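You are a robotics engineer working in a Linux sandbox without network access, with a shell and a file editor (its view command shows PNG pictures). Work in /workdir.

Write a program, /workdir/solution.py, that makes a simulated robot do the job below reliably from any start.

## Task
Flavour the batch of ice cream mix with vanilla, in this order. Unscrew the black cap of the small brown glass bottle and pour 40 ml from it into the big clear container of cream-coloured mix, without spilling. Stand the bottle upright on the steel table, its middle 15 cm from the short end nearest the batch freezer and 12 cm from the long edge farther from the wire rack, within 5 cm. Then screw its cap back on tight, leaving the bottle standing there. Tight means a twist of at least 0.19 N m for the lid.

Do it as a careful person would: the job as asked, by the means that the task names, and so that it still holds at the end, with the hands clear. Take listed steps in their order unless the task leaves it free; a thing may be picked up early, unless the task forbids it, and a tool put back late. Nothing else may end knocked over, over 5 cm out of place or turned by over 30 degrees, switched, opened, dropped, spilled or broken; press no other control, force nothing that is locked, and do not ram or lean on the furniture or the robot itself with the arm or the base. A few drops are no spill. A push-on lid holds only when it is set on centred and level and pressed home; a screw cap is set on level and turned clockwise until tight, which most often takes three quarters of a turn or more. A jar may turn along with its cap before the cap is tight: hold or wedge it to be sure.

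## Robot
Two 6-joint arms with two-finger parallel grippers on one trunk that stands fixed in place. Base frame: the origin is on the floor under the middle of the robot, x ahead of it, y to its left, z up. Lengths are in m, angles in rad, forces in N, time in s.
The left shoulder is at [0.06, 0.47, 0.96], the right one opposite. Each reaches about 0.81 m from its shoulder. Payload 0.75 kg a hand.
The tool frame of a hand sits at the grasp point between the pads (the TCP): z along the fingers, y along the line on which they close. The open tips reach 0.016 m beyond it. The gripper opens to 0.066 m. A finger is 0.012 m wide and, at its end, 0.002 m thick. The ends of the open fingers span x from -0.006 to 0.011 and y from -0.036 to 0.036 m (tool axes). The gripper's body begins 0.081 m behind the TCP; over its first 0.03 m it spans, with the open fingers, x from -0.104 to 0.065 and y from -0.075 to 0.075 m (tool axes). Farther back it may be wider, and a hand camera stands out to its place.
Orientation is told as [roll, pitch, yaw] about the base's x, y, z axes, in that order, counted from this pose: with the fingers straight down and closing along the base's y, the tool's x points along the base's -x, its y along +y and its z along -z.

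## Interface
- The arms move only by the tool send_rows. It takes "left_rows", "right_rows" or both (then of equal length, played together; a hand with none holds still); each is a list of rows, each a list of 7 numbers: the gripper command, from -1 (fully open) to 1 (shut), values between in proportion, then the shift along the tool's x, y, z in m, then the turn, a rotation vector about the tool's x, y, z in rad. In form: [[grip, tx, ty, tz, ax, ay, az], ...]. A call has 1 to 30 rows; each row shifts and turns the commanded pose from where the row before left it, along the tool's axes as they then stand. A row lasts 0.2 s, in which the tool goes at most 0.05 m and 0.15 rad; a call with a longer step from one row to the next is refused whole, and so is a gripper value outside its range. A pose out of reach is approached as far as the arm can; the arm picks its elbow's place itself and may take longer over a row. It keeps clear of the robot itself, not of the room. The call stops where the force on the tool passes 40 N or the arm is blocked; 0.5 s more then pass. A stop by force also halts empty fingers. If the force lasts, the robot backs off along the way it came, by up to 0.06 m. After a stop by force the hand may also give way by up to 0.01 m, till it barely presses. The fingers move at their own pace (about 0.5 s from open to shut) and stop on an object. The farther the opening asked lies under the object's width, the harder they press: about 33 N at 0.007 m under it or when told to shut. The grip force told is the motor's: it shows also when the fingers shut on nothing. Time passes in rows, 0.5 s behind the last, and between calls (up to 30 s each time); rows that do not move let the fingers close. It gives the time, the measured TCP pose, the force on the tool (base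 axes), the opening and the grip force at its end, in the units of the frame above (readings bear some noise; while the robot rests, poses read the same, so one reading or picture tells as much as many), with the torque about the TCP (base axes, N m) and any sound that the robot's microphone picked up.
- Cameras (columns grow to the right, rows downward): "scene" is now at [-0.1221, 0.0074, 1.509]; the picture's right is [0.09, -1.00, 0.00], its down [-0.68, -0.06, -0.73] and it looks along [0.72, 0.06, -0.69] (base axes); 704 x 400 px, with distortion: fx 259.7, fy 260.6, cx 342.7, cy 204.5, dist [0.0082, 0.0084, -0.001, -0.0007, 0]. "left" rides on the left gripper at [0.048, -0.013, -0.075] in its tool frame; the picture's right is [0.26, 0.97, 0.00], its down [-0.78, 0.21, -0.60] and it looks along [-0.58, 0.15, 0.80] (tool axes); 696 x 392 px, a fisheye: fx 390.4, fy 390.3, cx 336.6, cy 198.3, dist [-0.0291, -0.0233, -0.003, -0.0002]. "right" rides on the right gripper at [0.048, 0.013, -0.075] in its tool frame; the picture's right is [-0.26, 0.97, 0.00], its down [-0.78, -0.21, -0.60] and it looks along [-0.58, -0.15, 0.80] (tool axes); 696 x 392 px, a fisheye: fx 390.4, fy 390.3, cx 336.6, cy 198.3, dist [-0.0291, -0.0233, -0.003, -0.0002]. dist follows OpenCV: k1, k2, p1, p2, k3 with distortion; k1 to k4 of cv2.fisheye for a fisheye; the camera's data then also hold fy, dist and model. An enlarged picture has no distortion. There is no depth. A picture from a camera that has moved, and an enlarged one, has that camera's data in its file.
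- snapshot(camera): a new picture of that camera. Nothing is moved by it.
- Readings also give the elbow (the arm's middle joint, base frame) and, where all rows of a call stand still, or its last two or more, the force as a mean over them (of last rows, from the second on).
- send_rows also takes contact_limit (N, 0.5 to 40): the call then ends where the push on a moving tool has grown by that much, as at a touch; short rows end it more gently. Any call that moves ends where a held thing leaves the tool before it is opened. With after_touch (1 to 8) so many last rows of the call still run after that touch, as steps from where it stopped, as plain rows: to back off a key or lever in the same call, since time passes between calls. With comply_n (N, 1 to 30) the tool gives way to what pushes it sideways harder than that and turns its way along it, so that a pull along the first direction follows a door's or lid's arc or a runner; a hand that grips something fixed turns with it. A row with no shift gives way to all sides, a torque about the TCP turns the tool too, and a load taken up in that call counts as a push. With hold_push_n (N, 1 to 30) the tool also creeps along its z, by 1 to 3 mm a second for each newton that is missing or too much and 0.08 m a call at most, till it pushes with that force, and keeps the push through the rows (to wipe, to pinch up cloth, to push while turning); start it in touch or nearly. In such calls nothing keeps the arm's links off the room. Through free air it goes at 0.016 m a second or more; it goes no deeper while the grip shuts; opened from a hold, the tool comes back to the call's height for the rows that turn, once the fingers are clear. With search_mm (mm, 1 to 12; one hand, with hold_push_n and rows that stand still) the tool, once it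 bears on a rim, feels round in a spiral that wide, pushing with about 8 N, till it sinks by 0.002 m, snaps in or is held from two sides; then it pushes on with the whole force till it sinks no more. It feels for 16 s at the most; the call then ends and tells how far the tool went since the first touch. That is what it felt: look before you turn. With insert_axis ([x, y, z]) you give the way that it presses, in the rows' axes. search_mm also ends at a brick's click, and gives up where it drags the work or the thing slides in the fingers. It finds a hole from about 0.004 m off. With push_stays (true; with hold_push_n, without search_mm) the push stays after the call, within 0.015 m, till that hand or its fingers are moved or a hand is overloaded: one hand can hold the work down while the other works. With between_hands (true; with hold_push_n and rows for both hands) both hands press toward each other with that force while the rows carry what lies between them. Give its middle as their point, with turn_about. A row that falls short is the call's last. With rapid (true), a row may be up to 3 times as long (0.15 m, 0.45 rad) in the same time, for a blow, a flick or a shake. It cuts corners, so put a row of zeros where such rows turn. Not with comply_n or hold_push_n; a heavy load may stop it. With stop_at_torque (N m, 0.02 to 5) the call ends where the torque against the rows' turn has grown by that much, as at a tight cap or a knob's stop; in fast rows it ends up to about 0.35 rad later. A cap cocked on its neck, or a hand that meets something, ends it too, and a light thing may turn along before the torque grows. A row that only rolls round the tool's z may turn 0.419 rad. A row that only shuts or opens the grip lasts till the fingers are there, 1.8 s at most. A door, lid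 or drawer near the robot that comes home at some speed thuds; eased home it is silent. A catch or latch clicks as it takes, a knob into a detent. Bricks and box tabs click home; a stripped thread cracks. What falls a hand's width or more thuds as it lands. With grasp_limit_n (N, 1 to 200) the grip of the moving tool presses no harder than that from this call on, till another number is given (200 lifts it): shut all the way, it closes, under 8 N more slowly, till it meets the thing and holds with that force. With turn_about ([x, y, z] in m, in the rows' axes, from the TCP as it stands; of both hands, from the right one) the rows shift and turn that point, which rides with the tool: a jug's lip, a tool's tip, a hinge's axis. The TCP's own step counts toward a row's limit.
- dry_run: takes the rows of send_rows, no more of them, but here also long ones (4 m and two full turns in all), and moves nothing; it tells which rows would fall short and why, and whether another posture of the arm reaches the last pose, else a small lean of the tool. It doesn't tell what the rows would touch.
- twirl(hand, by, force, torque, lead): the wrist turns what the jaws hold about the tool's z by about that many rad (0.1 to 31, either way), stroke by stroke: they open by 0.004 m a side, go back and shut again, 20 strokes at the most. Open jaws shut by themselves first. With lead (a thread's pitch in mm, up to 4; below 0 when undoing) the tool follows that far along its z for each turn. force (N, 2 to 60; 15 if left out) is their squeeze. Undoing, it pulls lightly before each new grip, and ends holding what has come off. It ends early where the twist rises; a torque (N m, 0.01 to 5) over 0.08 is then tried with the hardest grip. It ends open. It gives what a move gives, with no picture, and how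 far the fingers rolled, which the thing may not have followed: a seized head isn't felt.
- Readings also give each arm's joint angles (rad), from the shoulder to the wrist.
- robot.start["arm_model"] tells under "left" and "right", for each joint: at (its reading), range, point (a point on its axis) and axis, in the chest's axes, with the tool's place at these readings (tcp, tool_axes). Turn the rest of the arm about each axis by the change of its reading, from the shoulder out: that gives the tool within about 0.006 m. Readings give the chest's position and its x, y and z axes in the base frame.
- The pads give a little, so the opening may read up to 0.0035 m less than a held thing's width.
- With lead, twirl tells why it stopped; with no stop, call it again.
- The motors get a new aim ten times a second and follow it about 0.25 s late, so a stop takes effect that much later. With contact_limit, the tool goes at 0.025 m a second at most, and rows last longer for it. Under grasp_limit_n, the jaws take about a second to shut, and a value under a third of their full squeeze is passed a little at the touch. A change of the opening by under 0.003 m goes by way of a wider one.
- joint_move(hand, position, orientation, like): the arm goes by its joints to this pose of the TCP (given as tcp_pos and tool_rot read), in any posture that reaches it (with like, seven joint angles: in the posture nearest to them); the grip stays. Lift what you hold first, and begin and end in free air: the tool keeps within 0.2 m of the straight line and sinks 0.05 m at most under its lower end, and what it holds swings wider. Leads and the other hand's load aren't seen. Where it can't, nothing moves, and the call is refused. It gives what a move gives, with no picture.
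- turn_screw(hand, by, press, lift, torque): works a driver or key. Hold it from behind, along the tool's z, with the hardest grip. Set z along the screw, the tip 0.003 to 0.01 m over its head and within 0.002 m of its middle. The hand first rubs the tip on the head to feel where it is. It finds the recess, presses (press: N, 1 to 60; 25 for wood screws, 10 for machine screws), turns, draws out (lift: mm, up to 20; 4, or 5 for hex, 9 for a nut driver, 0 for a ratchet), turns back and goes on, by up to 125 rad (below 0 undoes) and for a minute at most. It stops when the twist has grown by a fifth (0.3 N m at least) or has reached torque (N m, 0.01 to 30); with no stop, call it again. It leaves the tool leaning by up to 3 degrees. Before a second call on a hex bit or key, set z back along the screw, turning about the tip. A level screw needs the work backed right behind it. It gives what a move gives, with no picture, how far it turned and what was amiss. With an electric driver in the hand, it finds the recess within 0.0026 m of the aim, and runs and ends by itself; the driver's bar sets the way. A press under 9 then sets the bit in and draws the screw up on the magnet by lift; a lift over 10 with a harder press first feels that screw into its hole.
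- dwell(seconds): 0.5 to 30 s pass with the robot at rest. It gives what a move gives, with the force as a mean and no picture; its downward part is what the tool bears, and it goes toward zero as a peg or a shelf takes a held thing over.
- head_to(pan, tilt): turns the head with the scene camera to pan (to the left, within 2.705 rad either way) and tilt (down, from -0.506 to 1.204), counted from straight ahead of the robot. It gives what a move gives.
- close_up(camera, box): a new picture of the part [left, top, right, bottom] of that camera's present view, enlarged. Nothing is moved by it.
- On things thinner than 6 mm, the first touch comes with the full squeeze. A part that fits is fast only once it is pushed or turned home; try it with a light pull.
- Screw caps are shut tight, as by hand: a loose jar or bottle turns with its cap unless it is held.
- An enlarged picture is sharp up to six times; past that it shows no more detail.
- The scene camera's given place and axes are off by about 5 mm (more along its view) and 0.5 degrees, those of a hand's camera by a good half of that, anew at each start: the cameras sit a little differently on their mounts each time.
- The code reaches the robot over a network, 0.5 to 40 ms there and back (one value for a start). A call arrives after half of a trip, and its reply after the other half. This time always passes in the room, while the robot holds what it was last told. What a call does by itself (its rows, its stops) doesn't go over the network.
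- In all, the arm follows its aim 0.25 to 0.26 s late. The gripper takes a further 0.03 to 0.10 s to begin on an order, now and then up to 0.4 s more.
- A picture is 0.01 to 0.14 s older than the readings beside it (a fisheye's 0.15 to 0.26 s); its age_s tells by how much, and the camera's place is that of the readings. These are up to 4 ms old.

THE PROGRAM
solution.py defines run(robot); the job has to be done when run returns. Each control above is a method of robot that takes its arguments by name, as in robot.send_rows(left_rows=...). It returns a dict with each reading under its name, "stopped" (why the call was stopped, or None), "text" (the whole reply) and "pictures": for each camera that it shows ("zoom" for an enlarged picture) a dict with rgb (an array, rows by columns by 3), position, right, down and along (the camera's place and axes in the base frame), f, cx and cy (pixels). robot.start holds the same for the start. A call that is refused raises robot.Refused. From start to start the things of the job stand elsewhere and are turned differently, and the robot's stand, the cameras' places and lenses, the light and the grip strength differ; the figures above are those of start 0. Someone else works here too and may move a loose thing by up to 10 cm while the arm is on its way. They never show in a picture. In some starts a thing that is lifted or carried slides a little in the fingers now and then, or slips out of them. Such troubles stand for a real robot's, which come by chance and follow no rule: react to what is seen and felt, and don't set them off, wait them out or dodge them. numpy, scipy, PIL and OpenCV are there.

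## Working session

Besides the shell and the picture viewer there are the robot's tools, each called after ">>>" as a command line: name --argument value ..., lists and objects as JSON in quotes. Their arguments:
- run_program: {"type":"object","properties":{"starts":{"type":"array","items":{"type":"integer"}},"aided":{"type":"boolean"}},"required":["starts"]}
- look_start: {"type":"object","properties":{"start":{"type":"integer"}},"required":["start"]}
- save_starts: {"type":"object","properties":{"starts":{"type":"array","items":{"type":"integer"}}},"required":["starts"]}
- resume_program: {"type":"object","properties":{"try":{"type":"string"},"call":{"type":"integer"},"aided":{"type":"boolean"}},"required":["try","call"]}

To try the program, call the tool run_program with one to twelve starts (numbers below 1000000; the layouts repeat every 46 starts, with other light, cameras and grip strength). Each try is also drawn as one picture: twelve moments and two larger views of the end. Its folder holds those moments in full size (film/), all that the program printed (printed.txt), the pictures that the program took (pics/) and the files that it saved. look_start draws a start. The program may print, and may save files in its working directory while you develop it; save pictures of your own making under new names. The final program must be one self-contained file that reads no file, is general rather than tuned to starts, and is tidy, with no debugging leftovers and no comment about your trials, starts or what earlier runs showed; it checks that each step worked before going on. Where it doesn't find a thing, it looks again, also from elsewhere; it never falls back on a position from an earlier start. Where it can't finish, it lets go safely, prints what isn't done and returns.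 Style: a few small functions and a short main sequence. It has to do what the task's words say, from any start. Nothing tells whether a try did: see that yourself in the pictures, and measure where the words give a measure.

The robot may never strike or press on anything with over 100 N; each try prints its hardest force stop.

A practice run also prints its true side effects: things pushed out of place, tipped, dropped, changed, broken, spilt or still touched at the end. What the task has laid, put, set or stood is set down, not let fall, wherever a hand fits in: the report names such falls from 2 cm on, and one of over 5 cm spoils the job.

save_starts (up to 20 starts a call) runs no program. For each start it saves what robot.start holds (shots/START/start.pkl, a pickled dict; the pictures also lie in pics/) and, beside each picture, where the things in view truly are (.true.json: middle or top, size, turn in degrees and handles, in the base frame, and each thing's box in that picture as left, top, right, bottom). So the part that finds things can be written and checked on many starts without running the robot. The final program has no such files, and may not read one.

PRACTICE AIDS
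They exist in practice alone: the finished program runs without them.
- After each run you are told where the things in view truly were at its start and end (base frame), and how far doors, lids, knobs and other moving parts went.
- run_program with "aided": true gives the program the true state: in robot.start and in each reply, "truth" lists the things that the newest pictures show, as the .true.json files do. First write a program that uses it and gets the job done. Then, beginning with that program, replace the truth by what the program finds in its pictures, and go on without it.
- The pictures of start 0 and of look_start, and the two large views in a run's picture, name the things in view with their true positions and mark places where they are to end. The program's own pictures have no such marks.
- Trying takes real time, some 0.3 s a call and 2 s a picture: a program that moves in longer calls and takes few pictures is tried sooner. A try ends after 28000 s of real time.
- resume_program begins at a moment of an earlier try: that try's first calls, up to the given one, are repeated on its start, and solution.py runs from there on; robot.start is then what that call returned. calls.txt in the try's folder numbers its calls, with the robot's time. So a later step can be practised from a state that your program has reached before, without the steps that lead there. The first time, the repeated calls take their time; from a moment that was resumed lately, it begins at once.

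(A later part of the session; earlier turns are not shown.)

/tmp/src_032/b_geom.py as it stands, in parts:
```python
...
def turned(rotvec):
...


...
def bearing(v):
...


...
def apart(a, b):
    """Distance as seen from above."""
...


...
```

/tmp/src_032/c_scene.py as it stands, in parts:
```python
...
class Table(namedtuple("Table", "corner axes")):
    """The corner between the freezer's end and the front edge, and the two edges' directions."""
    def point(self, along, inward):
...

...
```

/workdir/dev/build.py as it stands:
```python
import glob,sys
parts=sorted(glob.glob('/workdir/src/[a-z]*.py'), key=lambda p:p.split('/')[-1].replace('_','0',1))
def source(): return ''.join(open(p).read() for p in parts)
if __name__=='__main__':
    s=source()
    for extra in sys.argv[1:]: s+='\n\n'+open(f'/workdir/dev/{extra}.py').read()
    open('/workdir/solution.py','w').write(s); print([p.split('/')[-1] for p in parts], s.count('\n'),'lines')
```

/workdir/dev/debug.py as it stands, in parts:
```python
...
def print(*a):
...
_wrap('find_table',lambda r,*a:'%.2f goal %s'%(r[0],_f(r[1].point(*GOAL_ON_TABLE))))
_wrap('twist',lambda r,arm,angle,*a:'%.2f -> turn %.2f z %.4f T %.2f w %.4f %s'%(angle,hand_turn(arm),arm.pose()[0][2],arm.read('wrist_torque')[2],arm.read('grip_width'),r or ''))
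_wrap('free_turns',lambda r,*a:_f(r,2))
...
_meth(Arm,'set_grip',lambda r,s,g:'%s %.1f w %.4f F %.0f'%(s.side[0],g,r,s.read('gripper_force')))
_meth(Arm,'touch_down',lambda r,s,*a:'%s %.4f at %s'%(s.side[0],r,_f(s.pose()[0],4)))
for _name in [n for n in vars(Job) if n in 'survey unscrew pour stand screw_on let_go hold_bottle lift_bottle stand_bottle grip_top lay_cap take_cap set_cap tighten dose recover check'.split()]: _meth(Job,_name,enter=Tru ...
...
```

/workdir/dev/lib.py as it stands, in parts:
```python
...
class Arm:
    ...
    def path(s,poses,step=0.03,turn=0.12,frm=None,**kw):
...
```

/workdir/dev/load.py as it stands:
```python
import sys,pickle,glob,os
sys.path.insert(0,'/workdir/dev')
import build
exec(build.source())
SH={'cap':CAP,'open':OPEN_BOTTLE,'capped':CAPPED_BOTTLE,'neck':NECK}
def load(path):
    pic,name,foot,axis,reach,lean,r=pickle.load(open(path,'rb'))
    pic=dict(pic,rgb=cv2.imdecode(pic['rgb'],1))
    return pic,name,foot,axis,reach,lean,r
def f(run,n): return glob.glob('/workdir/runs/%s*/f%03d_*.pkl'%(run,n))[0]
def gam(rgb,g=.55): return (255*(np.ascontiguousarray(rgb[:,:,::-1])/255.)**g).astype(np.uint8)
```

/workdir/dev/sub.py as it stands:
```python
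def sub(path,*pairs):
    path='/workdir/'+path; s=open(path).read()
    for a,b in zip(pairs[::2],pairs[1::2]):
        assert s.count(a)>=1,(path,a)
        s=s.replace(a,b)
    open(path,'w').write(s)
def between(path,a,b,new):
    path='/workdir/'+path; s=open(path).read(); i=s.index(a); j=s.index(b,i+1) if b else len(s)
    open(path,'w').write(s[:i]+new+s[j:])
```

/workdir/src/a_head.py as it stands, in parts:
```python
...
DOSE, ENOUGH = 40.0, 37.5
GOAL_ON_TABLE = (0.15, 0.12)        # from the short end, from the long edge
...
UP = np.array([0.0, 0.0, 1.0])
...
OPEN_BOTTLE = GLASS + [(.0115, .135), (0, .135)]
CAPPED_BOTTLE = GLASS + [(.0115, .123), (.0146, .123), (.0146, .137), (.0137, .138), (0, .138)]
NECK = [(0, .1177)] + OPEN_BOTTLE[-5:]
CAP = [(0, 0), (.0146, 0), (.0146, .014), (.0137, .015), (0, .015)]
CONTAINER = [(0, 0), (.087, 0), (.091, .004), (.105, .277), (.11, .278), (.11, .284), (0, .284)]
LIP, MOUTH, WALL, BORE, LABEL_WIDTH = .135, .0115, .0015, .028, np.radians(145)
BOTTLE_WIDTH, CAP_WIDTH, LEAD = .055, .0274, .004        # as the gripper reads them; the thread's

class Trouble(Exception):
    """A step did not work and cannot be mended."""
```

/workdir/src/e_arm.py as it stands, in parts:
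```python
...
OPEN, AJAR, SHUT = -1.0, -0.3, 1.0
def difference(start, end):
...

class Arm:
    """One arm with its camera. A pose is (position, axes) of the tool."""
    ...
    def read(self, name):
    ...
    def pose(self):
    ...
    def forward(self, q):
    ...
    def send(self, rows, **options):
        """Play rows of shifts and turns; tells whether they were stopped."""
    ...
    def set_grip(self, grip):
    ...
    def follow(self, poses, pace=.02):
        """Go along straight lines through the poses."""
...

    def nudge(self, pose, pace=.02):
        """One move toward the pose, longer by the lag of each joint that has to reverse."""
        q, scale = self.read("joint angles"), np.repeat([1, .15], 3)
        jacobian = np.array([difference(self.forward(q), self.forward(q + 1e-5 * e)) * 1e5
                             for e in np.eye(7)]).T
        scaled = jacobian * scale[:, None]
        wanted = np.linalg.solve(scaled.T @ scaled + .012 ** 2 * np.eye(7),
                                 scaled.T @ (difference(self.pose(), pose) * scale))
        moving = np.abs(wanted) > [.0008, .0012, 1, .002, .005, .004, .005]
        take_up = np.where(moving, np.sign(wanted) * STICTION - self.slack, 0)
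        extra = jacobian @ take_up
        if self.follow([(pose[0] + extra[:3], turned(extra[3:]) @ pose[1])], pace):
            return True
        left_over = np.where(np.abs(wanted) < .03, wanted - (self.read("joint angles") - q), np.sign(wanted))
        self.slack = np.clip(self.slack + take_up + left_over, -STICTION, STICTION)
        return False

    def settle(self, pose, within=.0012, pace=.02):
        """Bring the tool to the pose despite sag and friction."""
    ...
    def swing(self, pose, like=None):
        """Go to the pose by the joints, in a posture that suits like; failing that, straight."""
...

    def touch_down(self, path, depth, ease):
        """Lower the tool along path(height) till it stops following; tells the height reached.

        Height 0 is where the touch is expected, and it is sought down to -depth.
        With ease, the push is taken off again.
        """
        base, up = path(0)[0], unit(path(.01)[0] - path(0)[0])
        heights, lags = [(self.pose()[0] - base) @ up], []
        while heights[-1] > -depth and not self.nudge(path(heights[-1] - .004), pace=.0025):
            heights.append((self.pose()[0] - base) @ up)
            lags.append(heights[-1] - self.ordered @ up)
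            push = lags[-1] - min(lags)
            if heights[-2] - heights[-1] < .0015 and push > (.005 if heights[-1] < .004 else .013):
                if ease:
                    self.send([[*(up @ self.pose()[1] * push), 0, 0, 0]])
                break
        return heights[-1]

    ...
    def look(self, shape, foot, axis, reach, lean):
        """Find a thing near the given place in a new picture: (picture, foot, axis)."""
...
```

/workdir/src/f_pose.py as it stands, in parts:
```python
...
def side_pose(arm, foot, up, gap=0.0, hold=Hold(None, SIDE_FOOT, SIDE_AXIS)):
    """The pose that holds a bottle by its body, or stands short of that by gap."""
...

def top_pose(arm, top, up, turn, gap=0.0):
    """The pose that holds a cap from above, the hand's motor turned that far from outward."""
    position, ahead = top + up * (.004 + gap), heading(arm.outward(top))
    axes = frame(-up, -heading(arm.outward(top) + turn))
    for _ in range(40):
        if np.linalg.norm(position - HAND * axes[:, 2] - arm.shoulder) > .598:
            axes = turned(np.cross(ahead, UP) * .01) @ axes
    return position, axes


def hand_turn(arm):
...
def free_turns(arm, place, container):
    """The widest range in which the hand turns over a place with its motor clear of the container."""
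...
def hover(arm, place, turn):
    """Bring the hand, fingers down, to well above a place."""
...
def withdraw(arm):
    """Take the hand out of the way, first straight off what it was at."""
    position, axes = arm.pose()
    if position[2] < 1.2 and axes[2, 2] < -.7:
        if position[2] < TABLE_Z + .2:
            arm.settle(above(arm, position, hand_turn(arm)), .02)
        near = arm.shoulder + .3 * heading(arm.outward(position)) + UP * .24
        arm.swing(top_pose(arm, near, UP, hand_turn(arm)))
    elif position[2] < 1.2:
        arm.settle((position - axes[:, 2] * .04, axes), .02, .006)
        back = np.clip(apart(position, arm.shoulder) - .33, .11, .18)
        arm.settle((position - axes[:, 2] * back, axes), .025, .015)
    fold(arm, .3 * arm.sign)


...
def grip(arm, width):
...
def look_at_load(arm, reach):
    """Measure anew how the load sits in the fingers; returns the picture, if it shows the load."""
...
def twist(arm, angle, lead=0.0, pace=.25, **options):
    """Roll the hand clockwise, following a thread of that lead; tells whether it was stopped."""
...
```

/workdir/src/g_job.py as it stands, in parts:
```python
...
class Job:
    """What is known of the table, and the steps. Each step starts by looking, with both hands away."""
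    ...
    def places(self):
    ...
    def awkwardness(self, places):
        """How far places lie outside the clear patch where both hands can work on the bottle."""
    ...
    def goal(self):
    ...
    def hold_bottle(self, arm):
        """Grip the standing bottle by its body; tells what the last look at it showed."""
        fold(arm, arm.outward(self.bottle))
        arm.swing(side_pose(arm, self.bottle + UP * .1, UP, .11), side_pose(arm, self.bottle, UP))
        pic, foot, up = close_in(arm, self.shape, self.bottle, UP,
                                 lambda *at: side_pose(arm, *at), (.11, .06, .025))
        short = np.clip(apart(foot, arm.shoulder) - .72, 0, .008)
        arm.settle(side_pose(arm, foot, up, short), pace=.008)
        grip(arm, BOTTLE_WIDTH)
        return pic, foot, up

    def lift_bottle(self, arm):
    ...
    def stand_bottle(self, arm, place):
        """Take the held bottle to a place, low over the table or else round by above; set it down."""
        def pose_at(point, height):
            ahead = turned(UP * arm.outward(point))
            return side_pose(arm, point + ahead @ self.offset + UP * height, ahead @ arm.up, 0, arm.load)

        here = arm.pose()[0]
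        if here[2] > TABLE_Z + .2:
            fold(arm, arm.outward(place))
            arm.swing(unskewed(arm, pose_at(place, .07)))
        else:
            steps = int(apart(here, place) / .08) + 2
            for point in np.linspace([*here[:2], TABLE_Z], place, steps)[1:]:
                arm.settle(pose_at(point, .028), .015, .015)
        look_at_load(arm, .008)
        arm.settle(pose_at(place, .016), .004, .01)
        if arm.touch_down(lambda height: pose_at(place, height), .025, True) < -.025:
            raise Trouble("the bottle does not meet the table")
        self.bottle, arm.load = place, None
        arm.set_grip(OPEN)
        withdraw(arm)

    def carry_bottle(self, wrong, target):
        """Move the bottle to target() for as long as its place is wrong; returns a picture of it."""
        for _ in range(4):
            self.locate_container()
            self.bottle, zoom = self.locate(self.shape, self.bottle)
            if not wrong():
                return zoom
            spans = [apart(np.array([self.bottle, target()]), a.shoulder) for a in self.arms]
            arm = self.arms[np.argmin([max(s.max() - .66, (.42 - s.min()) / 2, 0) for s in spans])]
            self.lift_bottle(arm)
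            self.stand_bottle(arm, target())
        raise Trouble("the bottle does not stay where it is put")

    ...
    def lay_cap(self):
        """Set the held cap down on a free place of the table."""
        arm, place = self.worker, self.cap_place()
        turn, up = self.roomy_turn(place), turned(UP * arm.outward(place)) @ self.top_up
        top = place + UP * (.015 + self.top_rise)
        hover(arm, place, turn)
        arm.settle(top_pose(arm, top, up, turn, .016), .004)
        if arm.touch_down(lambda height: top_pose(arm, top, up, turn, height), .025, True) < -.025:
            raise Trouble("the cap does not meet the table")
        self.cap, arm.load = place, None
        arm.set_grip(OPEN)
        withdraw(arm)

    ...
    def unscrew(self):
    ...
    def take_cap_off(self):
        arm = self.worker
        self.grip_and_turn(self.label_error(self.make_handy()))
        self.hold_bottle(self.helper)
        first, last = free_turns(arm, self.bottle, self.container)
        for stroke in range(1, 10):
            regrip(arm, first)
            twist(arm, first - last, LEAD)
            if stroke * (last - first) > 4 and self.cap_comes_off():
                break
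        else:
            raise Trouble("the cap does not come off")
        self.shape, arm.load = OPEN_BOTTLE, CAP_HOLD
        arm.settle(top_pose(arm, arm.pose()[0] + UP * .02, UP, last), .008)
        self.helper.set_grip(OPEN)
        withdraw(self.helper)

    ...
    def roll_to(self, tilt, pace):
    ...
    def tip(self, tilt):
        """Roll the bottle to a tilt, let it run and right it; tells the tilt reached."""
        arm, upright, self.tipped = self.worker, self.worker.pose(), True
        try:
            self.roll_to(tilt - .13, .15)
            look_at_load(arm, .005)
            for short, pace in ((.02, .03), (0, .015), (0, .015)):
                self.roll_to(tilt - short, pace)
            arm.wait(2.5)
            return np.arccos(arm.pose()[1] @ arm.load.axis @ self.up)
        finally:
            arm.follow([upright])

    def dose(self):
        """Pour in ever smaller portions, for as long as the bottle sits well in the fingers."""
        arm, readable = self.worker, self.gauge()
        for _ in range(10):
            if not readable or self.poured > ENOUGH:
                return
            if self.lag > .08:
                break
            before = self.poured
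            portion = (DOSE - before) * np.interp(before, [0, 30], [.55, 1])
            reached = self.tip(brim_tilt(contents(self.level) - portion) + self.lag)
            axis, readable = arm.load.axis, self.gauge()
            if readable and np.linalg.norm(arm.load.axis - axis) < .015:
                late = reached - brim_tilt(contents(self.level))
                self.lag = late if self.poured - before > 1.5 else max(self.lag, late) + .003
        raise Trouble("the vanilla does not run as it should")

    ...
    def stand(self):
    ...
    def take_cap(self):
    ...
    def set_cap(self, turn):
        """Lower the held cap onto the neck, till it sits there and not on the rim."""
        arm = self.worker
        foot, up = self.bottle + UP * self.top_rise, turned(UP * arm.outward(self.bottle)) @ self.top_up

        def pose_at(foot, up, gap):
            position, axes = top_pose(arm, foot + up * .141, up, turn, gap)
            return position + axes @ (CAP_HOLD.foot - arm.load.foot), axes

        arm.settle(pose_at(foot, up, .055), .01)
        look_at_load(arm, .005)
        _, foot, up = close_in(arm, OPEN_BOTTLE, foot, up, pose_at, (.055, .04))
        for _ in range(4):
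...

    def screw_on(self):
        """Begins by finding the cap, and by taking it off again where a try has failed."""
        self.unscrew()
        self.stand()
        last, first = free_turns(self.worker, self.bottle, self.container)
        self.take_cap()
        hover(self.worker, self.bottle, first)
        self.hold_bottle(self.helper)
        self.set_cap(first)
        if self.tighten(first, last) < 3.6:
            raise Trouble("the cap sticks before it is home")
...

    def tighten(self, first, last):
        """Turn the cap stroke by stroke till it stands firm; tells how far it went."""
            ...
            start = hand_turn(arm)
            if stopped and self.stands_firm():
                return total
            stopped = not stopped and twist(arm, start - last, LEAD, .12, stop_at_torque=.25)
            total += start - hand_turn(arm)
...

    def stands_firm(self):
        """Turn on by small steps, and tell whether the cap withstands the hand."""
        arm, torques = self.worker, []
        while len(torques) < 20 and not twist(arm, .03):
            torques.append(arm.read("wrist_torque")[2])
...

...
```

```bash
cd /workdir && cat > /tmp/e3.py <<'EOF'
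import sys; sys.path.insert(0,'dev')
from sub import *
sub('src/a_head.py','CAP = [(0, 0), (.0146, 0), (.0146, .014), (.0137, .015), (0, .015)]','CAP = [(0, 0), (.0142, 0), (.0142, .014), (.0134, .015), (0, .015)]',
'(.0146, .123), (.0146, .137), (.0137, .138)','(.0142, .123), (.0142, .137), (.0134, .138)',
'= .055, .0274, .004','= .0565, .0274, .004')
sub('src/e_arm.py',
'''    def nudge(self, pose, pace=.02):
        """One move toward the pose, longer by the lag of each joint that has to reverse."""
        q, scale = self.read("joint angles"), np.repeat([1, .15], 3)
        jacobian = np.array([difference(self.forward(q), self.forward(q + 1e-5 * e)) * 1e5
                             for e in np.eye(7)]).T
''','''    def jacobian(self):
        q = self.read("joint angles")
        return np.array([difference(self.forward(q), self.forward(q + 1e-5 * e)) * 1e5
                         for e in np.eye(7)]).T

    def rest(self):
        """Take the joints' lag off the command, lest the arm creep on, and bear down a little."""
        (position, axes), lag = self.pose(), self.jacobian() @ self.slack
        self.follow([(position - lag[:3] - UP * .002, turned(-lag[3:]) @ axes)])
        self.slack = np.zeros(7)

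    def nudge(self, pose, pace=.02):
        """One move toward the pose, longer by the lag of each joint that has to reverse."""
        q, jacobian, scale = self.read("joint angles"), self.jacobian(), np.repeat([1, .15], 3)
''',
'''    def touch_down(self, path, depth, ease):
        """Lower the tool along path(height) till it stops following; tells the height reached.

        Height 0 is where the touch is expected, and it is sought down to -depth.
        With ease, the push is taken off again.
        """''','''    def touch_down(self, path, depth=.025):
        """Lower the tool along path(height) till it stops following; tells whether it did.

        Height 0 is where the touch is expected, and it is sought down to -depth.
        """''',
'''                if ease:
                    self.send([[*(up @ self.pose()[1] * push), 0, 0, 0]])
                break
        return heights[-1]''','''                self.send([[*(up @ self.pose()[1] * push), 0, 0, 0]])
                break
        return heights[-1] > -depth''')
sub('src/g_job.py',
'''if arm.touch_down(lambda height: pose_at(place, height), .025, True) < -.025:''','''if not arm.touch_down(lambda height: pose_at(place, height)):''',
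'''if arm.touch_down(lambda height: top_pose(arm, top, up, turn, height), .025, True) < -.025:''','''if not arm.touch_down(lambda height: top_pose(arm, top, up, turn, height)):''',
'''        arm.swing(side_pose(arm, self.bottle + UP * .1, UP, .11), side_pose(arm, self.bottle, UP))
''','''        arm.swing(side_pose(arm, self.bottle + UP * .1, UP, standoff(arm, self.bottle)),
                  side_pose(arm, self.bottle, UP))
''',
'''        grip(arm, BOTTLE_WIDTH)
        return''','''        grip(arm, BOTTLE_WIDTH)
        arm.rest()
        return''',
'''            self.roll_to(tilt - .13, .15)
            look_at_load(arm, .005)
            for short, pace in ((.02, .03), (0, .015), (0, .015)):
''','''            self.roll_to(tilt - .13, .15)
            seat = arm.load
            if look_at_load(arm, .005) and np.linalg.norm(arm.load.axis - seat.axis) < .015:
                arm.load = seat
            for short, pace in ((.025, .03), (.007, .015), (.003, .015)):
''',
'''            portion = (DOSE - before) * np.interp(before, [0, 30], [.55, 1])
''','''            portion = (DOSE - before) * (.55 if before < 5 else .8)
''')
between('src/g_job.py','''        for _ in range(4):
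            for gap in (.028, .014):''','    def screw_on','''        for _ in range(7):
            for gap in (.028, .016):
                arm.settle(pose_at(foot, up, gap), .0012, .005)
                foot = arm.look(NECK, foot, up, .003, .003)[1]
            arm.settle(pose_at(foot, up, .013), .0007, .005)
            arm.touch_down(lambda height: pose_at(foot, up, height + .006), .016)
            foot = arm.look(NECK, foot, up, .003, .003)[1]
            look_at_load(arm, .003)
            if (arm.pose()[0] - pose_at(foot, up, 0)[0]) @ up < .004:
                self.shape, arm.load = CAPPED_BOTTLE, None
                return foot + up * .141, up
        raise Trouble("the cap does not go onto the neck")

''')
sub('src/g_job.py','''        self.unscrew()
        self.stand()
        last, first = free_turns(self.worker, self.bottle, self.container)
        self.take_cap()
        hover(self.worker, self.bottle, first)
        self.hold_bottle(self.helper)
        self.set_cap(first)
''','''        arm = self.worker
        self.unscrew()
        self.stand()
        last, first = free_turns(arm, self.bottle, self.container)
        self.take_cap()
        hover(arm, self.bottle, first)
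        self.hold_bottle(self.helper)
        top, up = self.set_cap(first)
        arm.set_grip(AJAR)
        arm.settle(top_pose(arm, top, up, first), .0015, .005)
        grip(arm, CAP_WIDTH)
        arm.nudge(top_pose(arm, top, up, first, -.002))
''','''"""Lower the held cap onto the neck, till it sits there and not on the rim."""''','''"""Lower the held cap onto the neck, not onto its rim; tells the cap's top and axis."""''')
sub('src/f_pose.py','''def top_pose(''','''def standoff(arm, place):
    """How far a level hand keeps from the bottle when it comes down or goes up."""
    return np.clip(apart(place, arm.shoulder) - .33, .11, .19)


def top_pose(''','''        back = np.clip(apart(position, arm.shoulder) - .33, .11, .18)
        arm.settle((position - axes[:, 2] * back, axes), .025, .015)''','''        arm.settle((position - axes[:, 2] * standoff(arm, position), axes), .025, .015)''')
sub('dev/debug.py',"'%s %.4f at %s'%(s.side[0],r,","'%s %s at %s'%(s.side[0],r,")
EOF
python3 /tmp/e3.py && python3 dev/build.py debug && cat dev/layouts.py | head -30 && cat > /tmp/t.py <<'EOF'
exec(open('/workdir/dev/load.py').read())
L=pickle.load(open('/workdir/dev/layouts.pkl','rb'))
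print(type(L), L[0] if 0 in L or isinstance(L,list) else list(L.items())[0])
EOF
python3 /tmp/t.py
```

```text
['a_head.py', 'b_geom.py', 'c_scene.py', 'd_fit.py', 'd2_bottle.py', 'e_arm.py', 'f_pose.py', 'g_job.py'] 1366 lines
exec(open('/workdir/dev/load.py').read())
import json
out={}
for n in range(34):
    st=pickle.load(open('/workdir/shots/%d/start.pkl'%n,'rb')); pic=st['pictures']['scene']
    T={t['name']:t for t in json.load(open('/workdir/shots/%d/pics/000_scene.true.json'%n))['things']}
    c=np.array(T['clear mix container']['centre']); c[2]=.89
    b=np.array(T['vanilla extract bottle']['centre']) if 'vanilla extract bottle' in T else np.full(3,np.nan); b[2]=.89
    s,tb=find_table(pic,c); out[n]=(tb.corner,tb.axes,b,c,T.get('vanilla extract bottle',{}).get('yaw'))
pickle.dump(out,open('/workdir/dev/layouts.pkl','wb'))
<class 'dict'> (array([ 0.227, -0.252,  0.89 ]), array([[6.123234e-17, 1.000000e+00, 0.000000e+00],
       [1.000000e+00, 0.000000e+00, 0.000000e+00]]), array([0.321, 0.051, 0.89 ]), array([ 0.545, -0.095,  0.89 ]), -145.0)
```

```bash
cd /workdir && cat > /tmp/t.py <<'EOF'
exec(open('/workdir/dev/load.py').read())
L=pickle.load(open('/workdir/dev/layouts.pkl','rb'))
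class A: pass
for n,(corner,axes,b,c,yaw) in L.items():
    j=Job.__new__(Job); j.table=Table(corner,axes); j.container=c; j.bottle=b; j.cap=None
    arms=[]
    for s in (1,-1):
        a=Arm.__new__(Arm); a.shoulder=np.array([.06,-.47*s,.96]); a.sign=s; arms.append(a)
    g0=j.table.point(*GOAL_ON_TABLE); j.worker,j.helper=sorted(arms,key=lambda a:apart(g0,a.shoulder))
    g=j.goal()
    print(n,'RL'[j.worker.sign<0],'corner',corner[:2].round(2),'ang %.0f'%np.degrees(bearing(axes[1])),'goal',g[:2].round(2),'near %.3f far %.3f'%(apart(g,j.worker.shoulder),apart(g,j.helper.shoulder)),'cont %.2f gc %.2f'%(apart(c,j.worker.shoulder),apart(c,g)),'bottle %.2f %.2f'%(apart(b,j.worker.shoulder),apart(b,j.helper.shoulder)),'awk %.3f min %.3f'%(j.awkwardness(b),j.awkwardness(j.places()).min()))
EOF
python3 /tmp/t.py
```

```text
0 R corner [ 0.23 -0.25] ang 0 goal [ 0.32 -0.1 ] near 0.454 far 0.628 cont 0.61 gc 0.22 bottle 0.58 0.49 awk 0.185 min 0.000
1 R corner [ 0.23 -0.36] ang 0 goal [ 0.35 -0.2 ] near 0.391 far 0.733 cont 0.55 gc 0.22 bottle 0.43 0.65 awk 0.000 min 0.000
2 R corner [ 0.29 -0.35] ang 0 goal [ 0.38 -0.2 ] near 0.418 far 0.745 cont 0.63 gc 0.21 bottle 0.58 0.52 awk 0.244 min 0.000
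3 R corner [ 0.23 -0.35] ang 0 goal [ 0.35 -0.19] near 0.399 far 0.724 cont 0.62 gc 0.24 bottle 0.45 0.60 awk 0.000 min 0.000
4 L corner [ 0.22 -0.1 ] ang 1 goal [0.34 0.05] near 0.502 far 0.594 cont 0.62 gc 0.24 bottle 0.34 0.74 awk 0.058 min 0.000
5 R corner [ 0.23 -0.09] ang -44 goal [ 0.4  -0.08] near 0.517 far 0.650 cont 0.62 gc 0.27 bottle 0.67 0.61 awk 0.321 min 0.000
6 L corner [ 0.23 -0.11] ang 1 goal [0.34 0.05] near 0.504 far 0.594 cont 0.61 gc 0.24 bottle 0.51 0.66 awk 0.084 min 0.000
7 L corner [ 0.22 -0.1 ] ang 0 goal [0.34 0.05] near 0.504 far 0.595 cont 0.61 gc 0.26 bottle 0.42 0.63 awk 0.000 min 0.000
8 R corner [ 0.23 -0.34] ang 0 goal [ 0.35 -0.19] near 0.399 far 0.721 cont 0.62 gc 0.24 bottle 0.49 0.63 awk 0.000 min 0.000
9 L corner [ 0.23 -0.1 ] ang 0 goal [0.35 0.06] near 0.504 far 0.599 cont 0.62 gc 0.27 bottle 0.52 0.62 awk 0.028 min 0.000
10 L corner [ 0.23 -0.09] ang 0 goal [0.35 0.06] near 0.502 far 0.599 cont 0.61 gc 0.25 bottle 0.35 0.69 awk 0.023 min 0.000
11 R corner [ 0.23 -0.4 ] ang 0 goal [ 0.34 -0.22] near 0.376 far 0.750 cont 0.58 gc 0.22 bottle 0.49 0.55 awk 0.069 min 0.000
12 L corner [ 0.24 -0.1 ] ang 1 goal [0.35 0.06] near 0.504 far 0.603 cont 0.60 gc 0.25 bottle 0.37 0.70 awk 0.000 min 0.000
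13 R corner [ 0.23 -0.1 ] ang -44 goal [ 0.41 -0.09] near 0.513 far 0.660 cont 0.64 gc 0.24 bottle 0.79 0.61 awk 0.661 min 0.000
14 L corner [ 0.23 -0.1 ] ang 0 goal [0.34 0.05] near 0.503 far 0.594 cont 0.58 gc 0.25 bottle 0.32 0.73 awk 0.085 min 0.000
15 R corner [ 0.25 -0.35] ang 0 goal [ 0.36 -0.2 ] near 0.403 far 0.736 cont 0.58 gc 0.22 bottle 0.45 0.65 awk 0.000 min 0.000
16 R corner [ 0.28 -0.32] ang 0 goal [ 0.38 -0.16] near 0.448 far 0.703 cont 0.58 gc 0.21 bottle 0.48 0.59 awk 0.018 min 0.000
17 R corner [ 0.23 -0.3 ] ang 0 goal [ 0.35 -0.15] near 0.429 far 0.684 cont 0.60 gc 0.23 bottle 0.63 0.51 awk 0.319 min 0.000
18 R corner [ 0.24 -0.1 ] ang -43 goal [ 0.41 -0.09] near 0.517 far 0.661 cont 0.63 gc 0.25 bottle 0.65 0.61 awk 0.299 min 0.000
19 R corner [ 0.22 -0.34] ang 0 goal [ 0.34 -0.19] near 0.397 far 0.719 cont 0.62 gc 0.24 bottle 0.40 0.70 awk 0.000 min 0.000
20 R corner [ 0.23 -0.4 ] ang 0 goal [ 0.35 -0.23] near 0.375 far 0.756 cont 0.61 gc 0.25 bottle 0.47 0.58 awk 0.043 min 0.000
21 L corner [ 0.28 -0.05] ang 0 goal [0.4 0.1] near 0.498 far 0.666 cont 0.63 gc 0.24 bottle 0.40 0.68 awk 0.011 min 0.000
22 R corner [ 0.24 -0.1 ] ang -44 goal [ 0.41 -0.09] near 0.512 far 0.663 cont 0.60 gc 0.22 bottle 0.63 0.60 awk 0.253 min 0.000
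23 L corner [0.23 0.01] ang 0 goal [0.35 0.17] near 0.417 far 0.697 cont 0.59 gc 0.26 bottle 0.37 0.67 awk 0.001 min 0.000
24 R corner [ 0.24 -0.31] ang 1 goal [ 0.34 -0.15] near 0.421 far 0.679 cont 0.59 gc 0.22 bottle 0.48 0.58 awk 0.000 min 0.000
25 L corner [ 0.23 -0.09] ang 1 goal [0.35 0.06] near 0.499 far 0.605 cont 0.59 gc 0.24 bottle 0.36 0.71 awk 0.015 min 0.000
26 R corner [ 0.23 -0.4 ] ang 0 goal [ 0.34 -0.22] near 0.378 far 0.746 cont 0.61 gc 0.25 bottle 0.53 0.61 awk 0.101 min 0.000
27 R corner [ 0.24 -0.35] ang 0 goal [ 0.36 -0.2 ] near 0.404 far 0.729 cont 0.59 gc 0.26 bottle 0.53 0.55 awk 0.097 min 0.000
28 L corner [ 0.23 -0.1 ] ang 1 goal [0.35 0.06] near 0.503 far 0.602 cont 0.60 gc 0.24 bottle 0.47 0.64 awk 0.000 min 0.000
29 R corner [ 0.22 -0.3 ] ang 0 goal [ 0.34 -0.15] near 0.426 far 0.682 cont 0.62 gc 0.23 bottle 0.64 0.43 awk 0.484 min 0.000
30 R corner [ 0.23 -0.4 ] ang 0 goal [ 0.35 -0.22] near 0.379 far 0.750 cont 0.60 gc 0.24 bottle 0.55 0.54 awk 0.182 min 0.000
31 R corner [ 0.28 -0.56] ang 1 goal [ 0.41 -0.38] near 0.364 far 0.923 cont 0.59 gc 0.23 bottle 0.42 0.73 awk 0.070 min 0.035
32 L corner [ 0.23 -0.1 ] ang 0 goal [0.35 0.05] near 0.504 far 0.596 cont 0.60 gc 0.23 bottle 0.36 0.75 awk 0.039 min 0.000
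33 R corner [ 0.25 -0.08] ang -45 goal [ 0.42 -0.08] near 0.530 far 0.661 cont 0.62 gc 0.23 bottle 0.70 0.58 awk 0.397 min 0.000
```

```bash
cd /workdir && cat > /tmp/e4.py <<'EOF'
import sys; sys.path.insert(0,'dev')
from sub import *
sub('src/g_job.py','''        self.hold_bottle(self.helper)
        top, up = self.set_cap(first)
''','''        steadied = apart(self.bottle, self.helper.shoulder) < .775
        if steadied:
            self.hold_bottle(self.helper)
        top, up = self.set_cap(first)
''','''if self.tighten(first, last) < 3.6:''','''if self.tighten(first, last, {} if steadied else {"hold_push_n": 22}) < 3.6:''',
'def tighten(self, first, last):','def tighten(self, first, last, press):',
'self.stands_firm():','self.stands_firm(press):','def stands_firm(self):','def stands_firm(self, press):',
'stop_at_torque=.25)','stop_at_torque=.25, **press)','twist(arm, .03):','twist(arm, .03, **press):')
sub('dev/debug.py',"T %.2f w %.4f %s'%(angle,hand_turn(arm),arm.pose()[0][2],arm.read('wrist_torque')[2],","T %.2f Fz %.0f w %.4f %s'%(angle,hand_turn(arm),arm.pose()[0][2],arm.read('wrist_torque')[2],arm.read('contact_force')[2],")
EOF
python3 /tmp/e4.py && python3 dev/build.py debug
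```

```text
['a_head.py', 'b_geom.py', 'c_scene.py', 'd_fit.py', 'd2_bottle.py', 'e_arm.py', 'f_pose.py', 'g_job.py'] 1368 lines
```

>>> run_program --starts '[31,20,33,29,21,14]' --aided true

```text
start 31: the program ran to its end; ended at 2087 s after 1640 calls; force stops 3, the hardest at 40 N; side effects: none; picture: runs/035_start31/film.png
truly, at the start (base frame, m): vanilla extract bottle middle [0.374, -0.185, 0.957], turned 5.0 degrees; clear mix container middle [0.627, -0.294, 1.032], turned -14.0 degrees; white tasting spoon middle [0.521, 0.361, 0.951], turned -50.0 degrees; white tasting spoon middle [0.53, 0.378, 0.946], turned -58.0 degrees; lid middle [0.374, -0.185, 1.021], turned 5.0 degrees; caramel-stained tasting spoon middle [0.541, 0.386, 0.943], turned -66.0 degrees; tub of tasting spoons middle [0.54, 0.388, 0.946], turned -90.0 degrees; white tasting spoon middle [0.554, 0.389, 0.946], turned -74.0 degrees; white tasting spoon middle [0.574, 0.385, 0.952], turned -81.0 degrees; half-gallon tub lid middle [0.6, 0.723, 1.155], turned -90.0 degrees; half-gallon tub middle [0.6, 0.723, 1.079], turned -90.0 degrees; half-gallon tub middle [0.6, 0.723, 1.06], turned -90.0 degrees; half-gallon tub middle [0.6, 0.723, 1.041], turned -90.0 degrees; half-gallon tub middle [0.6, 0.723, 1.022], turned -90.0 degrees; half-gallon tub middle [0.6, 0.723, 1.003], turned -90.0 degrees; sealed sleeve of tub lids middle [0.695, 0.555, 1.038], turned -66.0 degrees
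truly, at the end (base frame, m): vanilla extract bottle middle [0.406, -0.359, 0.957], turned -39.0 degrees; clear mix container middle [0.627, -0.294, 1.032], turned -14.0 degrees; lid middle [0.406, -0.359, 1.021], turned -14.0 degrees; white tasting spoon middle [0.521, 0.361, 0.951], turned -50.0 degrees; soap pump middle [0.529, -0.1, 1.066], slid to -0.0 (shut 0.0, open 0.013); white tasting spoon middle [0.53, 0.378, 0.946], turned -58.0 degrees; caramel-stained tasting spoon middle [0.541, 0.386, 0.943], turned -66.0 degrees; white tasting spoon middle [0.554, 0.389, 0.946], turned -74.0 degrees; big white pail middle [0.5, 0.121, 1.007], turned -20.0 degrees; tub of tasting spoons middle [0.54, 0.388, 0.946], turned -90.0 degrees; tall white ice cream tub middle [0.5, 0.121, 1.027], turned -90.0 degrees; white tasting spoon middle [0.574, 0.385, 0.952], turned -81.0 degrees; lid middle [0.795, 0.228, 1.183], turned -80.0 degrees
truly, parts that move: soap pump slides from 0 (shut) to 13 (open) mm: -0 at the start, -0 to -0 on the way, -0 at the end
[172.7 #131] Could not pour the vanilla: what the right hand held has slipped.
[491.9 #412] Could not screw the cap on: the right hand has not got hold.
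[827.1 #683] Could not screw the cap on: the right hand has not got hold.
[1121.5 #904] Could not screw the cap on: the right hand has not got hold.
[1449.8 #1139] Could not screw the cap on: the right arm was stopped: stopped in row 6 (right hand): the held thing left the tool; the commanded pose is now the measured one.
[1764.1 #1386] Could not screw the cap on: the right arm was stopped: stopped in row 4 (right hand): the held thing left the tool; the commanded pose is now the measured one.
[2077.0 #1631] Could not screw the cap on: the right hand has not got hold.
[2086.8 #1640] Not done: screw the cap on, see the bottle at its place

start 20: the program ran to its end; ended at 825 s after 686 calls; force stops 0; side effects: none; picture: runs/035_start20/film.png
truly, at the start (base frame, m): vanilla extract bottle middle [0.285, -0.062, 0.957], turned 27.0 degrees; clear mix container middle [0.595, -0.176, 1.032], turned -159.0 degrees; white tasting spoon middle [0.471, 0.511, 0.951], turned -50.0 degrees; white tasting spoon middle [0.48, 0.528, 0.946], turned -58.0 degrees; big white pail middle [0.45, 0.271, 1.007], turned -20.0 degrees; tall white ice cream tub middle [0.45, 0.271, 1.027], turned -90.0 degrees; caramel-stained tasting spoon middle [0.491, 0.536, 0.943], turned -66.0 degrees; tub of tasting spoons middle [0.49, 0.538, 0.946], turned -90.0 degrees; white tasting spoon middle [0.504, 0.539, 0.946], turned -74.0 degrees; white tasting spoon middle [0.524, 0.535, 0.952], turned -81.0 degrees; lid middle [0.285, -0.062, 1.021], turned 27.0 degrees; sealed sleeve of tub lids middle [0.645, 0.705, 1.038], turned -66.0 degrees
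truly, at the end (base frame, m): vanilla extract bottle middle [0.342, -0.24, 0.957], turned 132.0 degrees; clear mix container middle [0.595, -0.176, 1.032], turned -159.0 degrees; lid middle [0.342, -0.24, 1.021], turned 109.0 degrees; big white pail middle [0.45, 0.271, 1.007], turned -20.0 degrees; tall white ice cream tub middle [0.45, 0.271, 1.027], turned -90.0 degrees; lid middle [0.745, 0.378, 1.183], turned -80.0 degrees; soap pump middle [0.479, 0.05, 1.066], slid to -0.0 (shut 0.0, open 0.013); white tasting spoon middle [0.471, 0.511, 0.951], turned -50.0 degrees; white tasting spoon middle [0.48, 0.528, 0.946], turned -58.0 degrees
truly, parts that move: soap pump slides from 0 (shut) to 13 (open) mm: -0 at the start, -0 to -0 on the way, -0 at the end
[294.1 #242] Could not screw the cap on: the right camera does not see the thing where it was.
[416.0 #346] Could not screw the cap on: the right camera does not see the thing where it was.
[524.3 #435] Could not screw the cap on: the right camera does not see the thing where it was.
[583.9 #484] Could not screw the cap on: the cap is not to be seen standing.
[643.8 #537] Could not screw the cap on: the right camera does not see the thing where it was.
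[824.2 #686] Poured 41 ml; the bottle stands at its place, its cap tight.

start 33: the program ran to its end; ended at 559 s after 462 calls; force stops 0; side effects: none; picture: runs/035_start33/film.png
truly, at the start (base frame, m): vanilla extract bottle middle [0.496, 0.082, 0.957], turned 95.0 degrees; clear mix container middle [0.619, -0.209, 1.032], turned -145.0 degrees
truly, at the end (base frame, m): vanilla extract bottle middle [0.412, -0.084, 0.957], turned 120.0 degrees; clear mix container middle [0.619, -0.209, 1.032], turned -145.0 degrees; lid middle [0.412, -0.084, 1.021], turned 150.0 degrees
truly, parts that move: soap pump slides from 0 (shut) to 13 (open) mm: -0 at the start, -0 to -0 on the way, -0 at the end
[ 44.3 #35] Could not unscrew the cap: what the left hand held has slipped.
[558.1 #462] Poured 38 ml; the bottle stands at its place, its cap tight.

start 29: the program ran to its end; ended at 449 s after 362 calls; force stops 0; side effects: none; picture: runs/035_start29/film.png
truly, at the start (base frame, m): vanilla extract bottle middle [0.309, 0.12, 0.957], turned 165.0 degrees; clear mix container middle [0.573, -0.123, 1.032], turned -114.0 degrees; big white pail middle [0.45, 0.371, 1.007], turned -20.0 degrees; tall white ice cream tub middle [0.45, 0.371, 1.027], turned -90.0 degrees; white tasting spoon middle [0.471, 0.611, 0.951], turned -50.0 degrees; white tasting spoon middle [0.48, 0.628, 0.946], turned -58.0 degrees; caramel-stained tasting spoon middle [0.491, 0.636, 0.943], turned -66.0 degrees; tub of tasting spoons middle [0.49, 0.638, 0.946], turned -90.0 degrees; white tasting spoon middle [0.504, 0.639, 0.946], turned -74.0 degrees; white tasting spoon middle [0.524, 0.635, 0.952],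 turned -81.0 degrees; lid middle [0.309, 0.12, 1.021], turned 165.0 degrees; soap pump middle [0.479, 0.15, 1.066], slid to -0.0 (shut 0.0, open 0.013); lilac hand soap middle [0.475, 0.153, 0.965], turned 2.0 degrees; lid middle [0.745, 0.478, 1.183], turned -80.0 degrees
truly, at the end (base frame, m): vanilla extract bottle middle [0.347, -0.15, 0.957], turned 150.0 degrees; clear mix container middle [0.573, -0.123, 1.032], turned -114.0 degrees; big white pail middle [0.45, 0.371, 1.007], turned -20.0 degrees; tall white ice cream tub middle [0.45, 0.371, 1.027], turned -90.0 degrees; soap pump middle [0.479, 0.15, 1.066], slid to -0.0 (shut 0.0, open 0.013); lid middle [0.347, -0.15, 1.021], turned 145.0 degrees; lid middle [0.745, 0.478, 1.183], turned -80.0 degrees; lilac hand soap middle [0.475, 0.153, 0.965], turned 2.0 degrees
truly, parts that move: soap pump slides from 0 (shut) to 13 (open) mm: -0 at the start, -0 to -0 on the way, -0 at the end
[448.4 #362] Poured 44 ml; the bottle stands at its place, its cap tight.

start 21: the program ran to its end; ended at 637 s after 549 calls; force stops 0; side effects: none; picture: runs/035_start21/film.png
truly, at the start (base frame, m): vanilla extract bottle middle [0.317, 0.157, 0.957], turned 81.0 degrees; clear mix container middle [0.625, 0.192, 1.032], turned 22.0 degrees; soap pump middle [0.529, 0.4, 1.066], slid to -0.0 (shut 0.0, open 0.013); big white pail middle [0.5, 0.621, 1.007], turned -20.0 degrees; tall white ice cream tub middle [0.5, 0.621, 1.027], turned -90.0 degrees; lilac hand soap middle [0.525, 0.403, 0.965], turned 2.0 degrees; lid middle [0.317, 0.157, 1.021], turned 81.0 degrees
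truly, at the end (base frame, m): vanilla extract bottle middle [0.404, 0.101, 0.957], turned 23.0 degrees; clear mix container middle [0.625, 0.192, 1.032], turned 22.0 degrees; soap pump middle [0.529, 0.4, 1.066], slid to -0.0 (shut 0.0, open 0.013); lilac hand soap middle [0.525, 0.403, 0.965], turned 2.0 degrees; lid middle [0.404, 0.101, 1.021], turned -93.0 degrees; big white pail middle [0.5, 0.621, 1.007], turned -20.0 degrees; tall white ice cream tub middle [0.5, 0.621, 1.027], turned -90.0 degrees
truly, parts that move: soap pump slides from 0 (shut) to 13 (open) mm: -0 at the start, -0 to -0 on the way, -0 at the end
[464.1 #407] Could not screw the cap on: the cap does not go onto the neck.
[636.4 #549] Poured 43 ml; the bottle stands at its place, its cap tight.

start 14: the program ran to its end; ended at 537 s after 438 calls; force stops 0; side effects: none; picture: runs/035_start14/film.png
truly, at the start (base frame, m): vanilla extract bottle middle [0.274, 0.233, 0.957], turned -84.0 degrees; clear mix container middle [0.557, 0.175, 1.032], turned 105.0 degrees; soap pump middle [0.479, 0.35, 1.066], slid to -0.0 (shut 0.0, open 0.013); big white pail middle [0.45, 0.571, 1.007], turned -20.0 degrees; tall white ice cream tub middle [0.45, 0.571, 1.027], turned -90.0 degrees; lid middle [0.274, 0.233, 1.021], turned -84.0 degrees; lilac hand soap middle [0.475, 0.353, 0.965], turned 2.0 degrees; white spatula middle [0.716, 0.471, 1.011], turned -70.0 degrees; short white ice cream tub middle [0.7, 0.465, 0.998], turned -90.0 degrees
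truly, at the end (base frame, m): vanilla extract bottle middle [0.347, 0.049, 0.957], turned 19.0 degrees; clear mix container middle [0.557, 0.175, 1.032], turned 105.0 degrees; soap pump middle [0.479, 0.35, 1.066], slid to -0.0 (shut 0.0, open 0.013); lilac hand soap middle [0.475, 0.353, 0.965], turned 2.0 degrees; big white pail middle [0.45, 0.571, 1.007], turned -20.0 degrees; tall white ice cream tub middle [0.45, 0.571, 1.027], turned -90.0 degrees; lid middle [0.347, 0.049, 1.021], turned 62.0 degrees
truly, parts that move: soap pump slides from 0 (shut) to 13 (open) mm: -0 at the start, -0 to -0 on the way, -0 at the end
[ 46.6 #35] Could not unscrew the cap: what the left hand held has slipped.
[ 59.4 #41] Could not let go: what the left hand held has slipped.
[536.8 #438] Poured 39 ml; the bottle stands at its place, its cap tight.
```

```bash
cd /workdir; ./show 035_start31 | awk '/TIGHTEN/{p=1} p' | head -64 | sed 's/ q \[.*\] F/ F/' | grep -vE "swing|set_grip . -1" | cut -c1-150
```

```text
[429.1 #364] TIGHTEN   
[433.4 #365]   twist 2.10 -> turn -2.69 z 1.0331 T 0.09 Fz 32 w 0.0276 
[434.5 #366]   set_grip r -0.3 w 0.0428 F 0 (1)
[436.4 #367]   twist -2.10 -> turn -0.61 z 1.0155 T -0.02 Fz 2 w 0.0428 
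[438.2 #368]   settle r [0.414, -0.375, 1.033] err [-0.9, -0.9, -0.9] [-0.1, 0.5, 0.5] F15 w42.8 (1)
[439.3 #369]   set_grip r 1.0 w 0.0272 F 34 (1)
[443.4 #370]   twist 2.10 -> turn -2.69 z 1.0289 T 0.11 Fz 35 w 0.0272 
[444.6 #371]   set_grip r -0.3 w 0.0432 F 0 (1)
[446.3 #372]   twist -2.10 -> turn -0.61 z 1.0097 T 0.03 Fz 3 w 0.0432 
[448.7 #374]   settle r [0.418, -0.375, 1.029] err [0.4, 0.0, 0.3] [-0.1, 0.0, 0.1] F15 w43.2 (2)
[449.8 #375]   set_grip r 1.0 w 0.0272 F 32 (1)
[449.8 #376]   STOPPED send_rows stopped in row 15 (right hand): the force on the tool passed its limit at 40 N (the readings are from after the stop)
[454.4 #376]   twist 2.09 -> turn -2.11 z 1.0272 T -0.05 Fz -0 w 0.0274 True
[455.6 #377]   set_grip r -0.3 w 0.0434 F 0 (1)
[457.1 #378]   twist -1.51 -> turn -0.61 z 1.0271 T 0.01 Fz -0 w 0.0434 
[457.1 #378]   settle r [0.426, -0.372, 1.027] err [0.3, -0.7, -0.1] [0.0, 0.0, 0.0] F1 w43.4 (0)
[458.2 #379]   set_grip r 1.0 w 0.0272 F 33 (1)
[458.9 #380]   twist 0.03 -> turn -0.63 z 1.0269 T 0.10 Fz 10 w 0.0272 
[459.6 #381]   twist 0.03 -> turn -0.66 z 1.0265 T 0.03 Fz 20 w 0.0272 
[460.4 #382]   twist 0.03 -> turn -0.69 z 1.0262 T 0.05 Fz 24 w 0.0274 
[461.1 #383]   twist 0.03 -> turn -0.72 z 1.0260 T 0.11 Fz 22 w 0.0274 
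[461.9 #384]   twist 0.03 -> turn -0.75 z 1.0256 T 0.18 Fz 28 w 0.0274 
[462.6 #385]   twist 0.03 -> turn -0.78 z 1.0255 T 0.15 Fz 28 w 0.0276 
[463.4 #386]   twist 0.03 -> turn -0.80 z 1.0253 T 0.17 Fz 32 w 0.0276 
[464.1 #387]   twist 0.03 -> turn -0.83 z 1.0252 T 0.19 Fz 32 w 0.0276 
[464.8 #388]   twist 0.03 -> turn -0.86 z 1.0250 T 0.17 Fz 31 w 0.0276 
[465.5 #389]   twist 0.03 -> turn -0.90 z 1.0249 T 0.20 Fz 29 w 0.0274 
[466.2 #390]   twist 0.03 -> turn -0.92 z 1.0245 T 0.23 Fz 29 w 0.0272 
[466.9 #391]   twist 0.03 -> turn -0.95 z 1.0245 T 0.22 Fz 30 w 0.0272 
[467.6 #392]   twist 0.03 -> turn -0.98 z 1.0244 T 0.23 Fz 29 w 0.0272 
[468.4 #393]   twist 0.03 -> turn -1.01 z 1.0243 T 0.22 Fz 32 w 0.0272 
[469.1 #394]   twist 0.03 -> turn -1.04 z 1.0240 T 0.22 Fz 35 w 0.0272 
[469.8 #395]   twist 0.03 -> turn -1.07 z 1.0239 T 0.24 Fz 34 w 0.0272 
[470.5 #396]   twist 0.03 -> turn -1.10 z 1.0237 T 0.21 Fz 35 w 0.0272 
[471.2 #397]   twist 0.03 -> turn -1.13 z 1.0236 T 0.26 Fz 26 w 0.0272 
[472.0 #398]   twist 0.03 -> turn -1.16 z 1.0235 T 0.22 Fz 32 w 0.0272 
[472.7 #399]   twist 0.03 -> turn -1.18 z 1.0233 T 0.25 Fz 31 w 0.0274 
[472.7 #399]   stands_firm False (20)
[475.8 #400]   twist 1.52 -> turn -2.69 z 1.0207 T 0.25 Fz 30 w 0.0264 
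[477.4 #401]   set_grip r -0.3 w 0.0438 F 9 (1)
[477.4 #402]   STOPPED send_rows stopped in row 4 (right hand): the held thing left the tool; the commanded pose is now the measured one
[478.6 #402]   twist -2.11 -> turn -2.29 z 1.0033 T 0.01 Fz -1 w 0.0456 True
[480.3 #403]   settle r [0.434, -0.371, 1.021] err [-1.1, -0.2, 0.8] [-0.2, 0.2, -0.6] F11 w42.8 (1)
[481.4 #404]   set_grip r 1.0 w 0.0268 F 33 (1)
[482.8 #405]   twist 0.40 -> turn -2.68 z 1.0201 T 0.17 Fz 22 w 0.0266 
[484.4 #406]   set_grip r -0.3 w 0.0424 F 0 (1)
[486.1 #407]   twist -2.09 -> turn -0.64 z 1.0101 T -0.04 Fz 0 w 0.0428 
[490.8 #411]   settle r [0.441, -0.369, 1.02] err [1.1, 0.3, 1.3] [0.1, -0.3, 0.2] F13 w42.4 (4)
[491.9 #412]   set_grip r 1.0 w 0.0238 F 33 (1)
Could not screw the cap on: the right hand has not got hold.
[491.9 #412] RECOVER
[491.9 #412] LET_GO
[495.9 #415]   settle r [0.442, -0.368, 1.114] err [-1.9, -3.4, 0.9] [-0.6, -0.1, -0.5] F22 w66.0 (1)
        TRUE vanilla [0.431, -0.361, 0.957] yaw -75.0 tilt 0
        TRUE lid [0.431, -0.361, 1.021] yaw 123.0 tilt 0
[502.0 #422]   fit 55 spot capped q 0.72 foot [0.4347, -0.3672, 0.8899] d mm [18.4, 15.1, -0.0] axis [0.002, 0.005, 1.0]
[502.0 #422]   fit 56 wears_cap cap q 0.84 foot [0.4347, -0.3662, 1.0132] d mm [0.0, 0.9, -1.2] axis [-0.0, -0.0, 1.0]
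[502.0 #422]   fit 57 wears_cap neck q 0.55 foot [0.4351, -0.3664, 0.8897] d mm [0.4, 0.8, -0.2] axis [-0.0, -0.0, 1.0]
```

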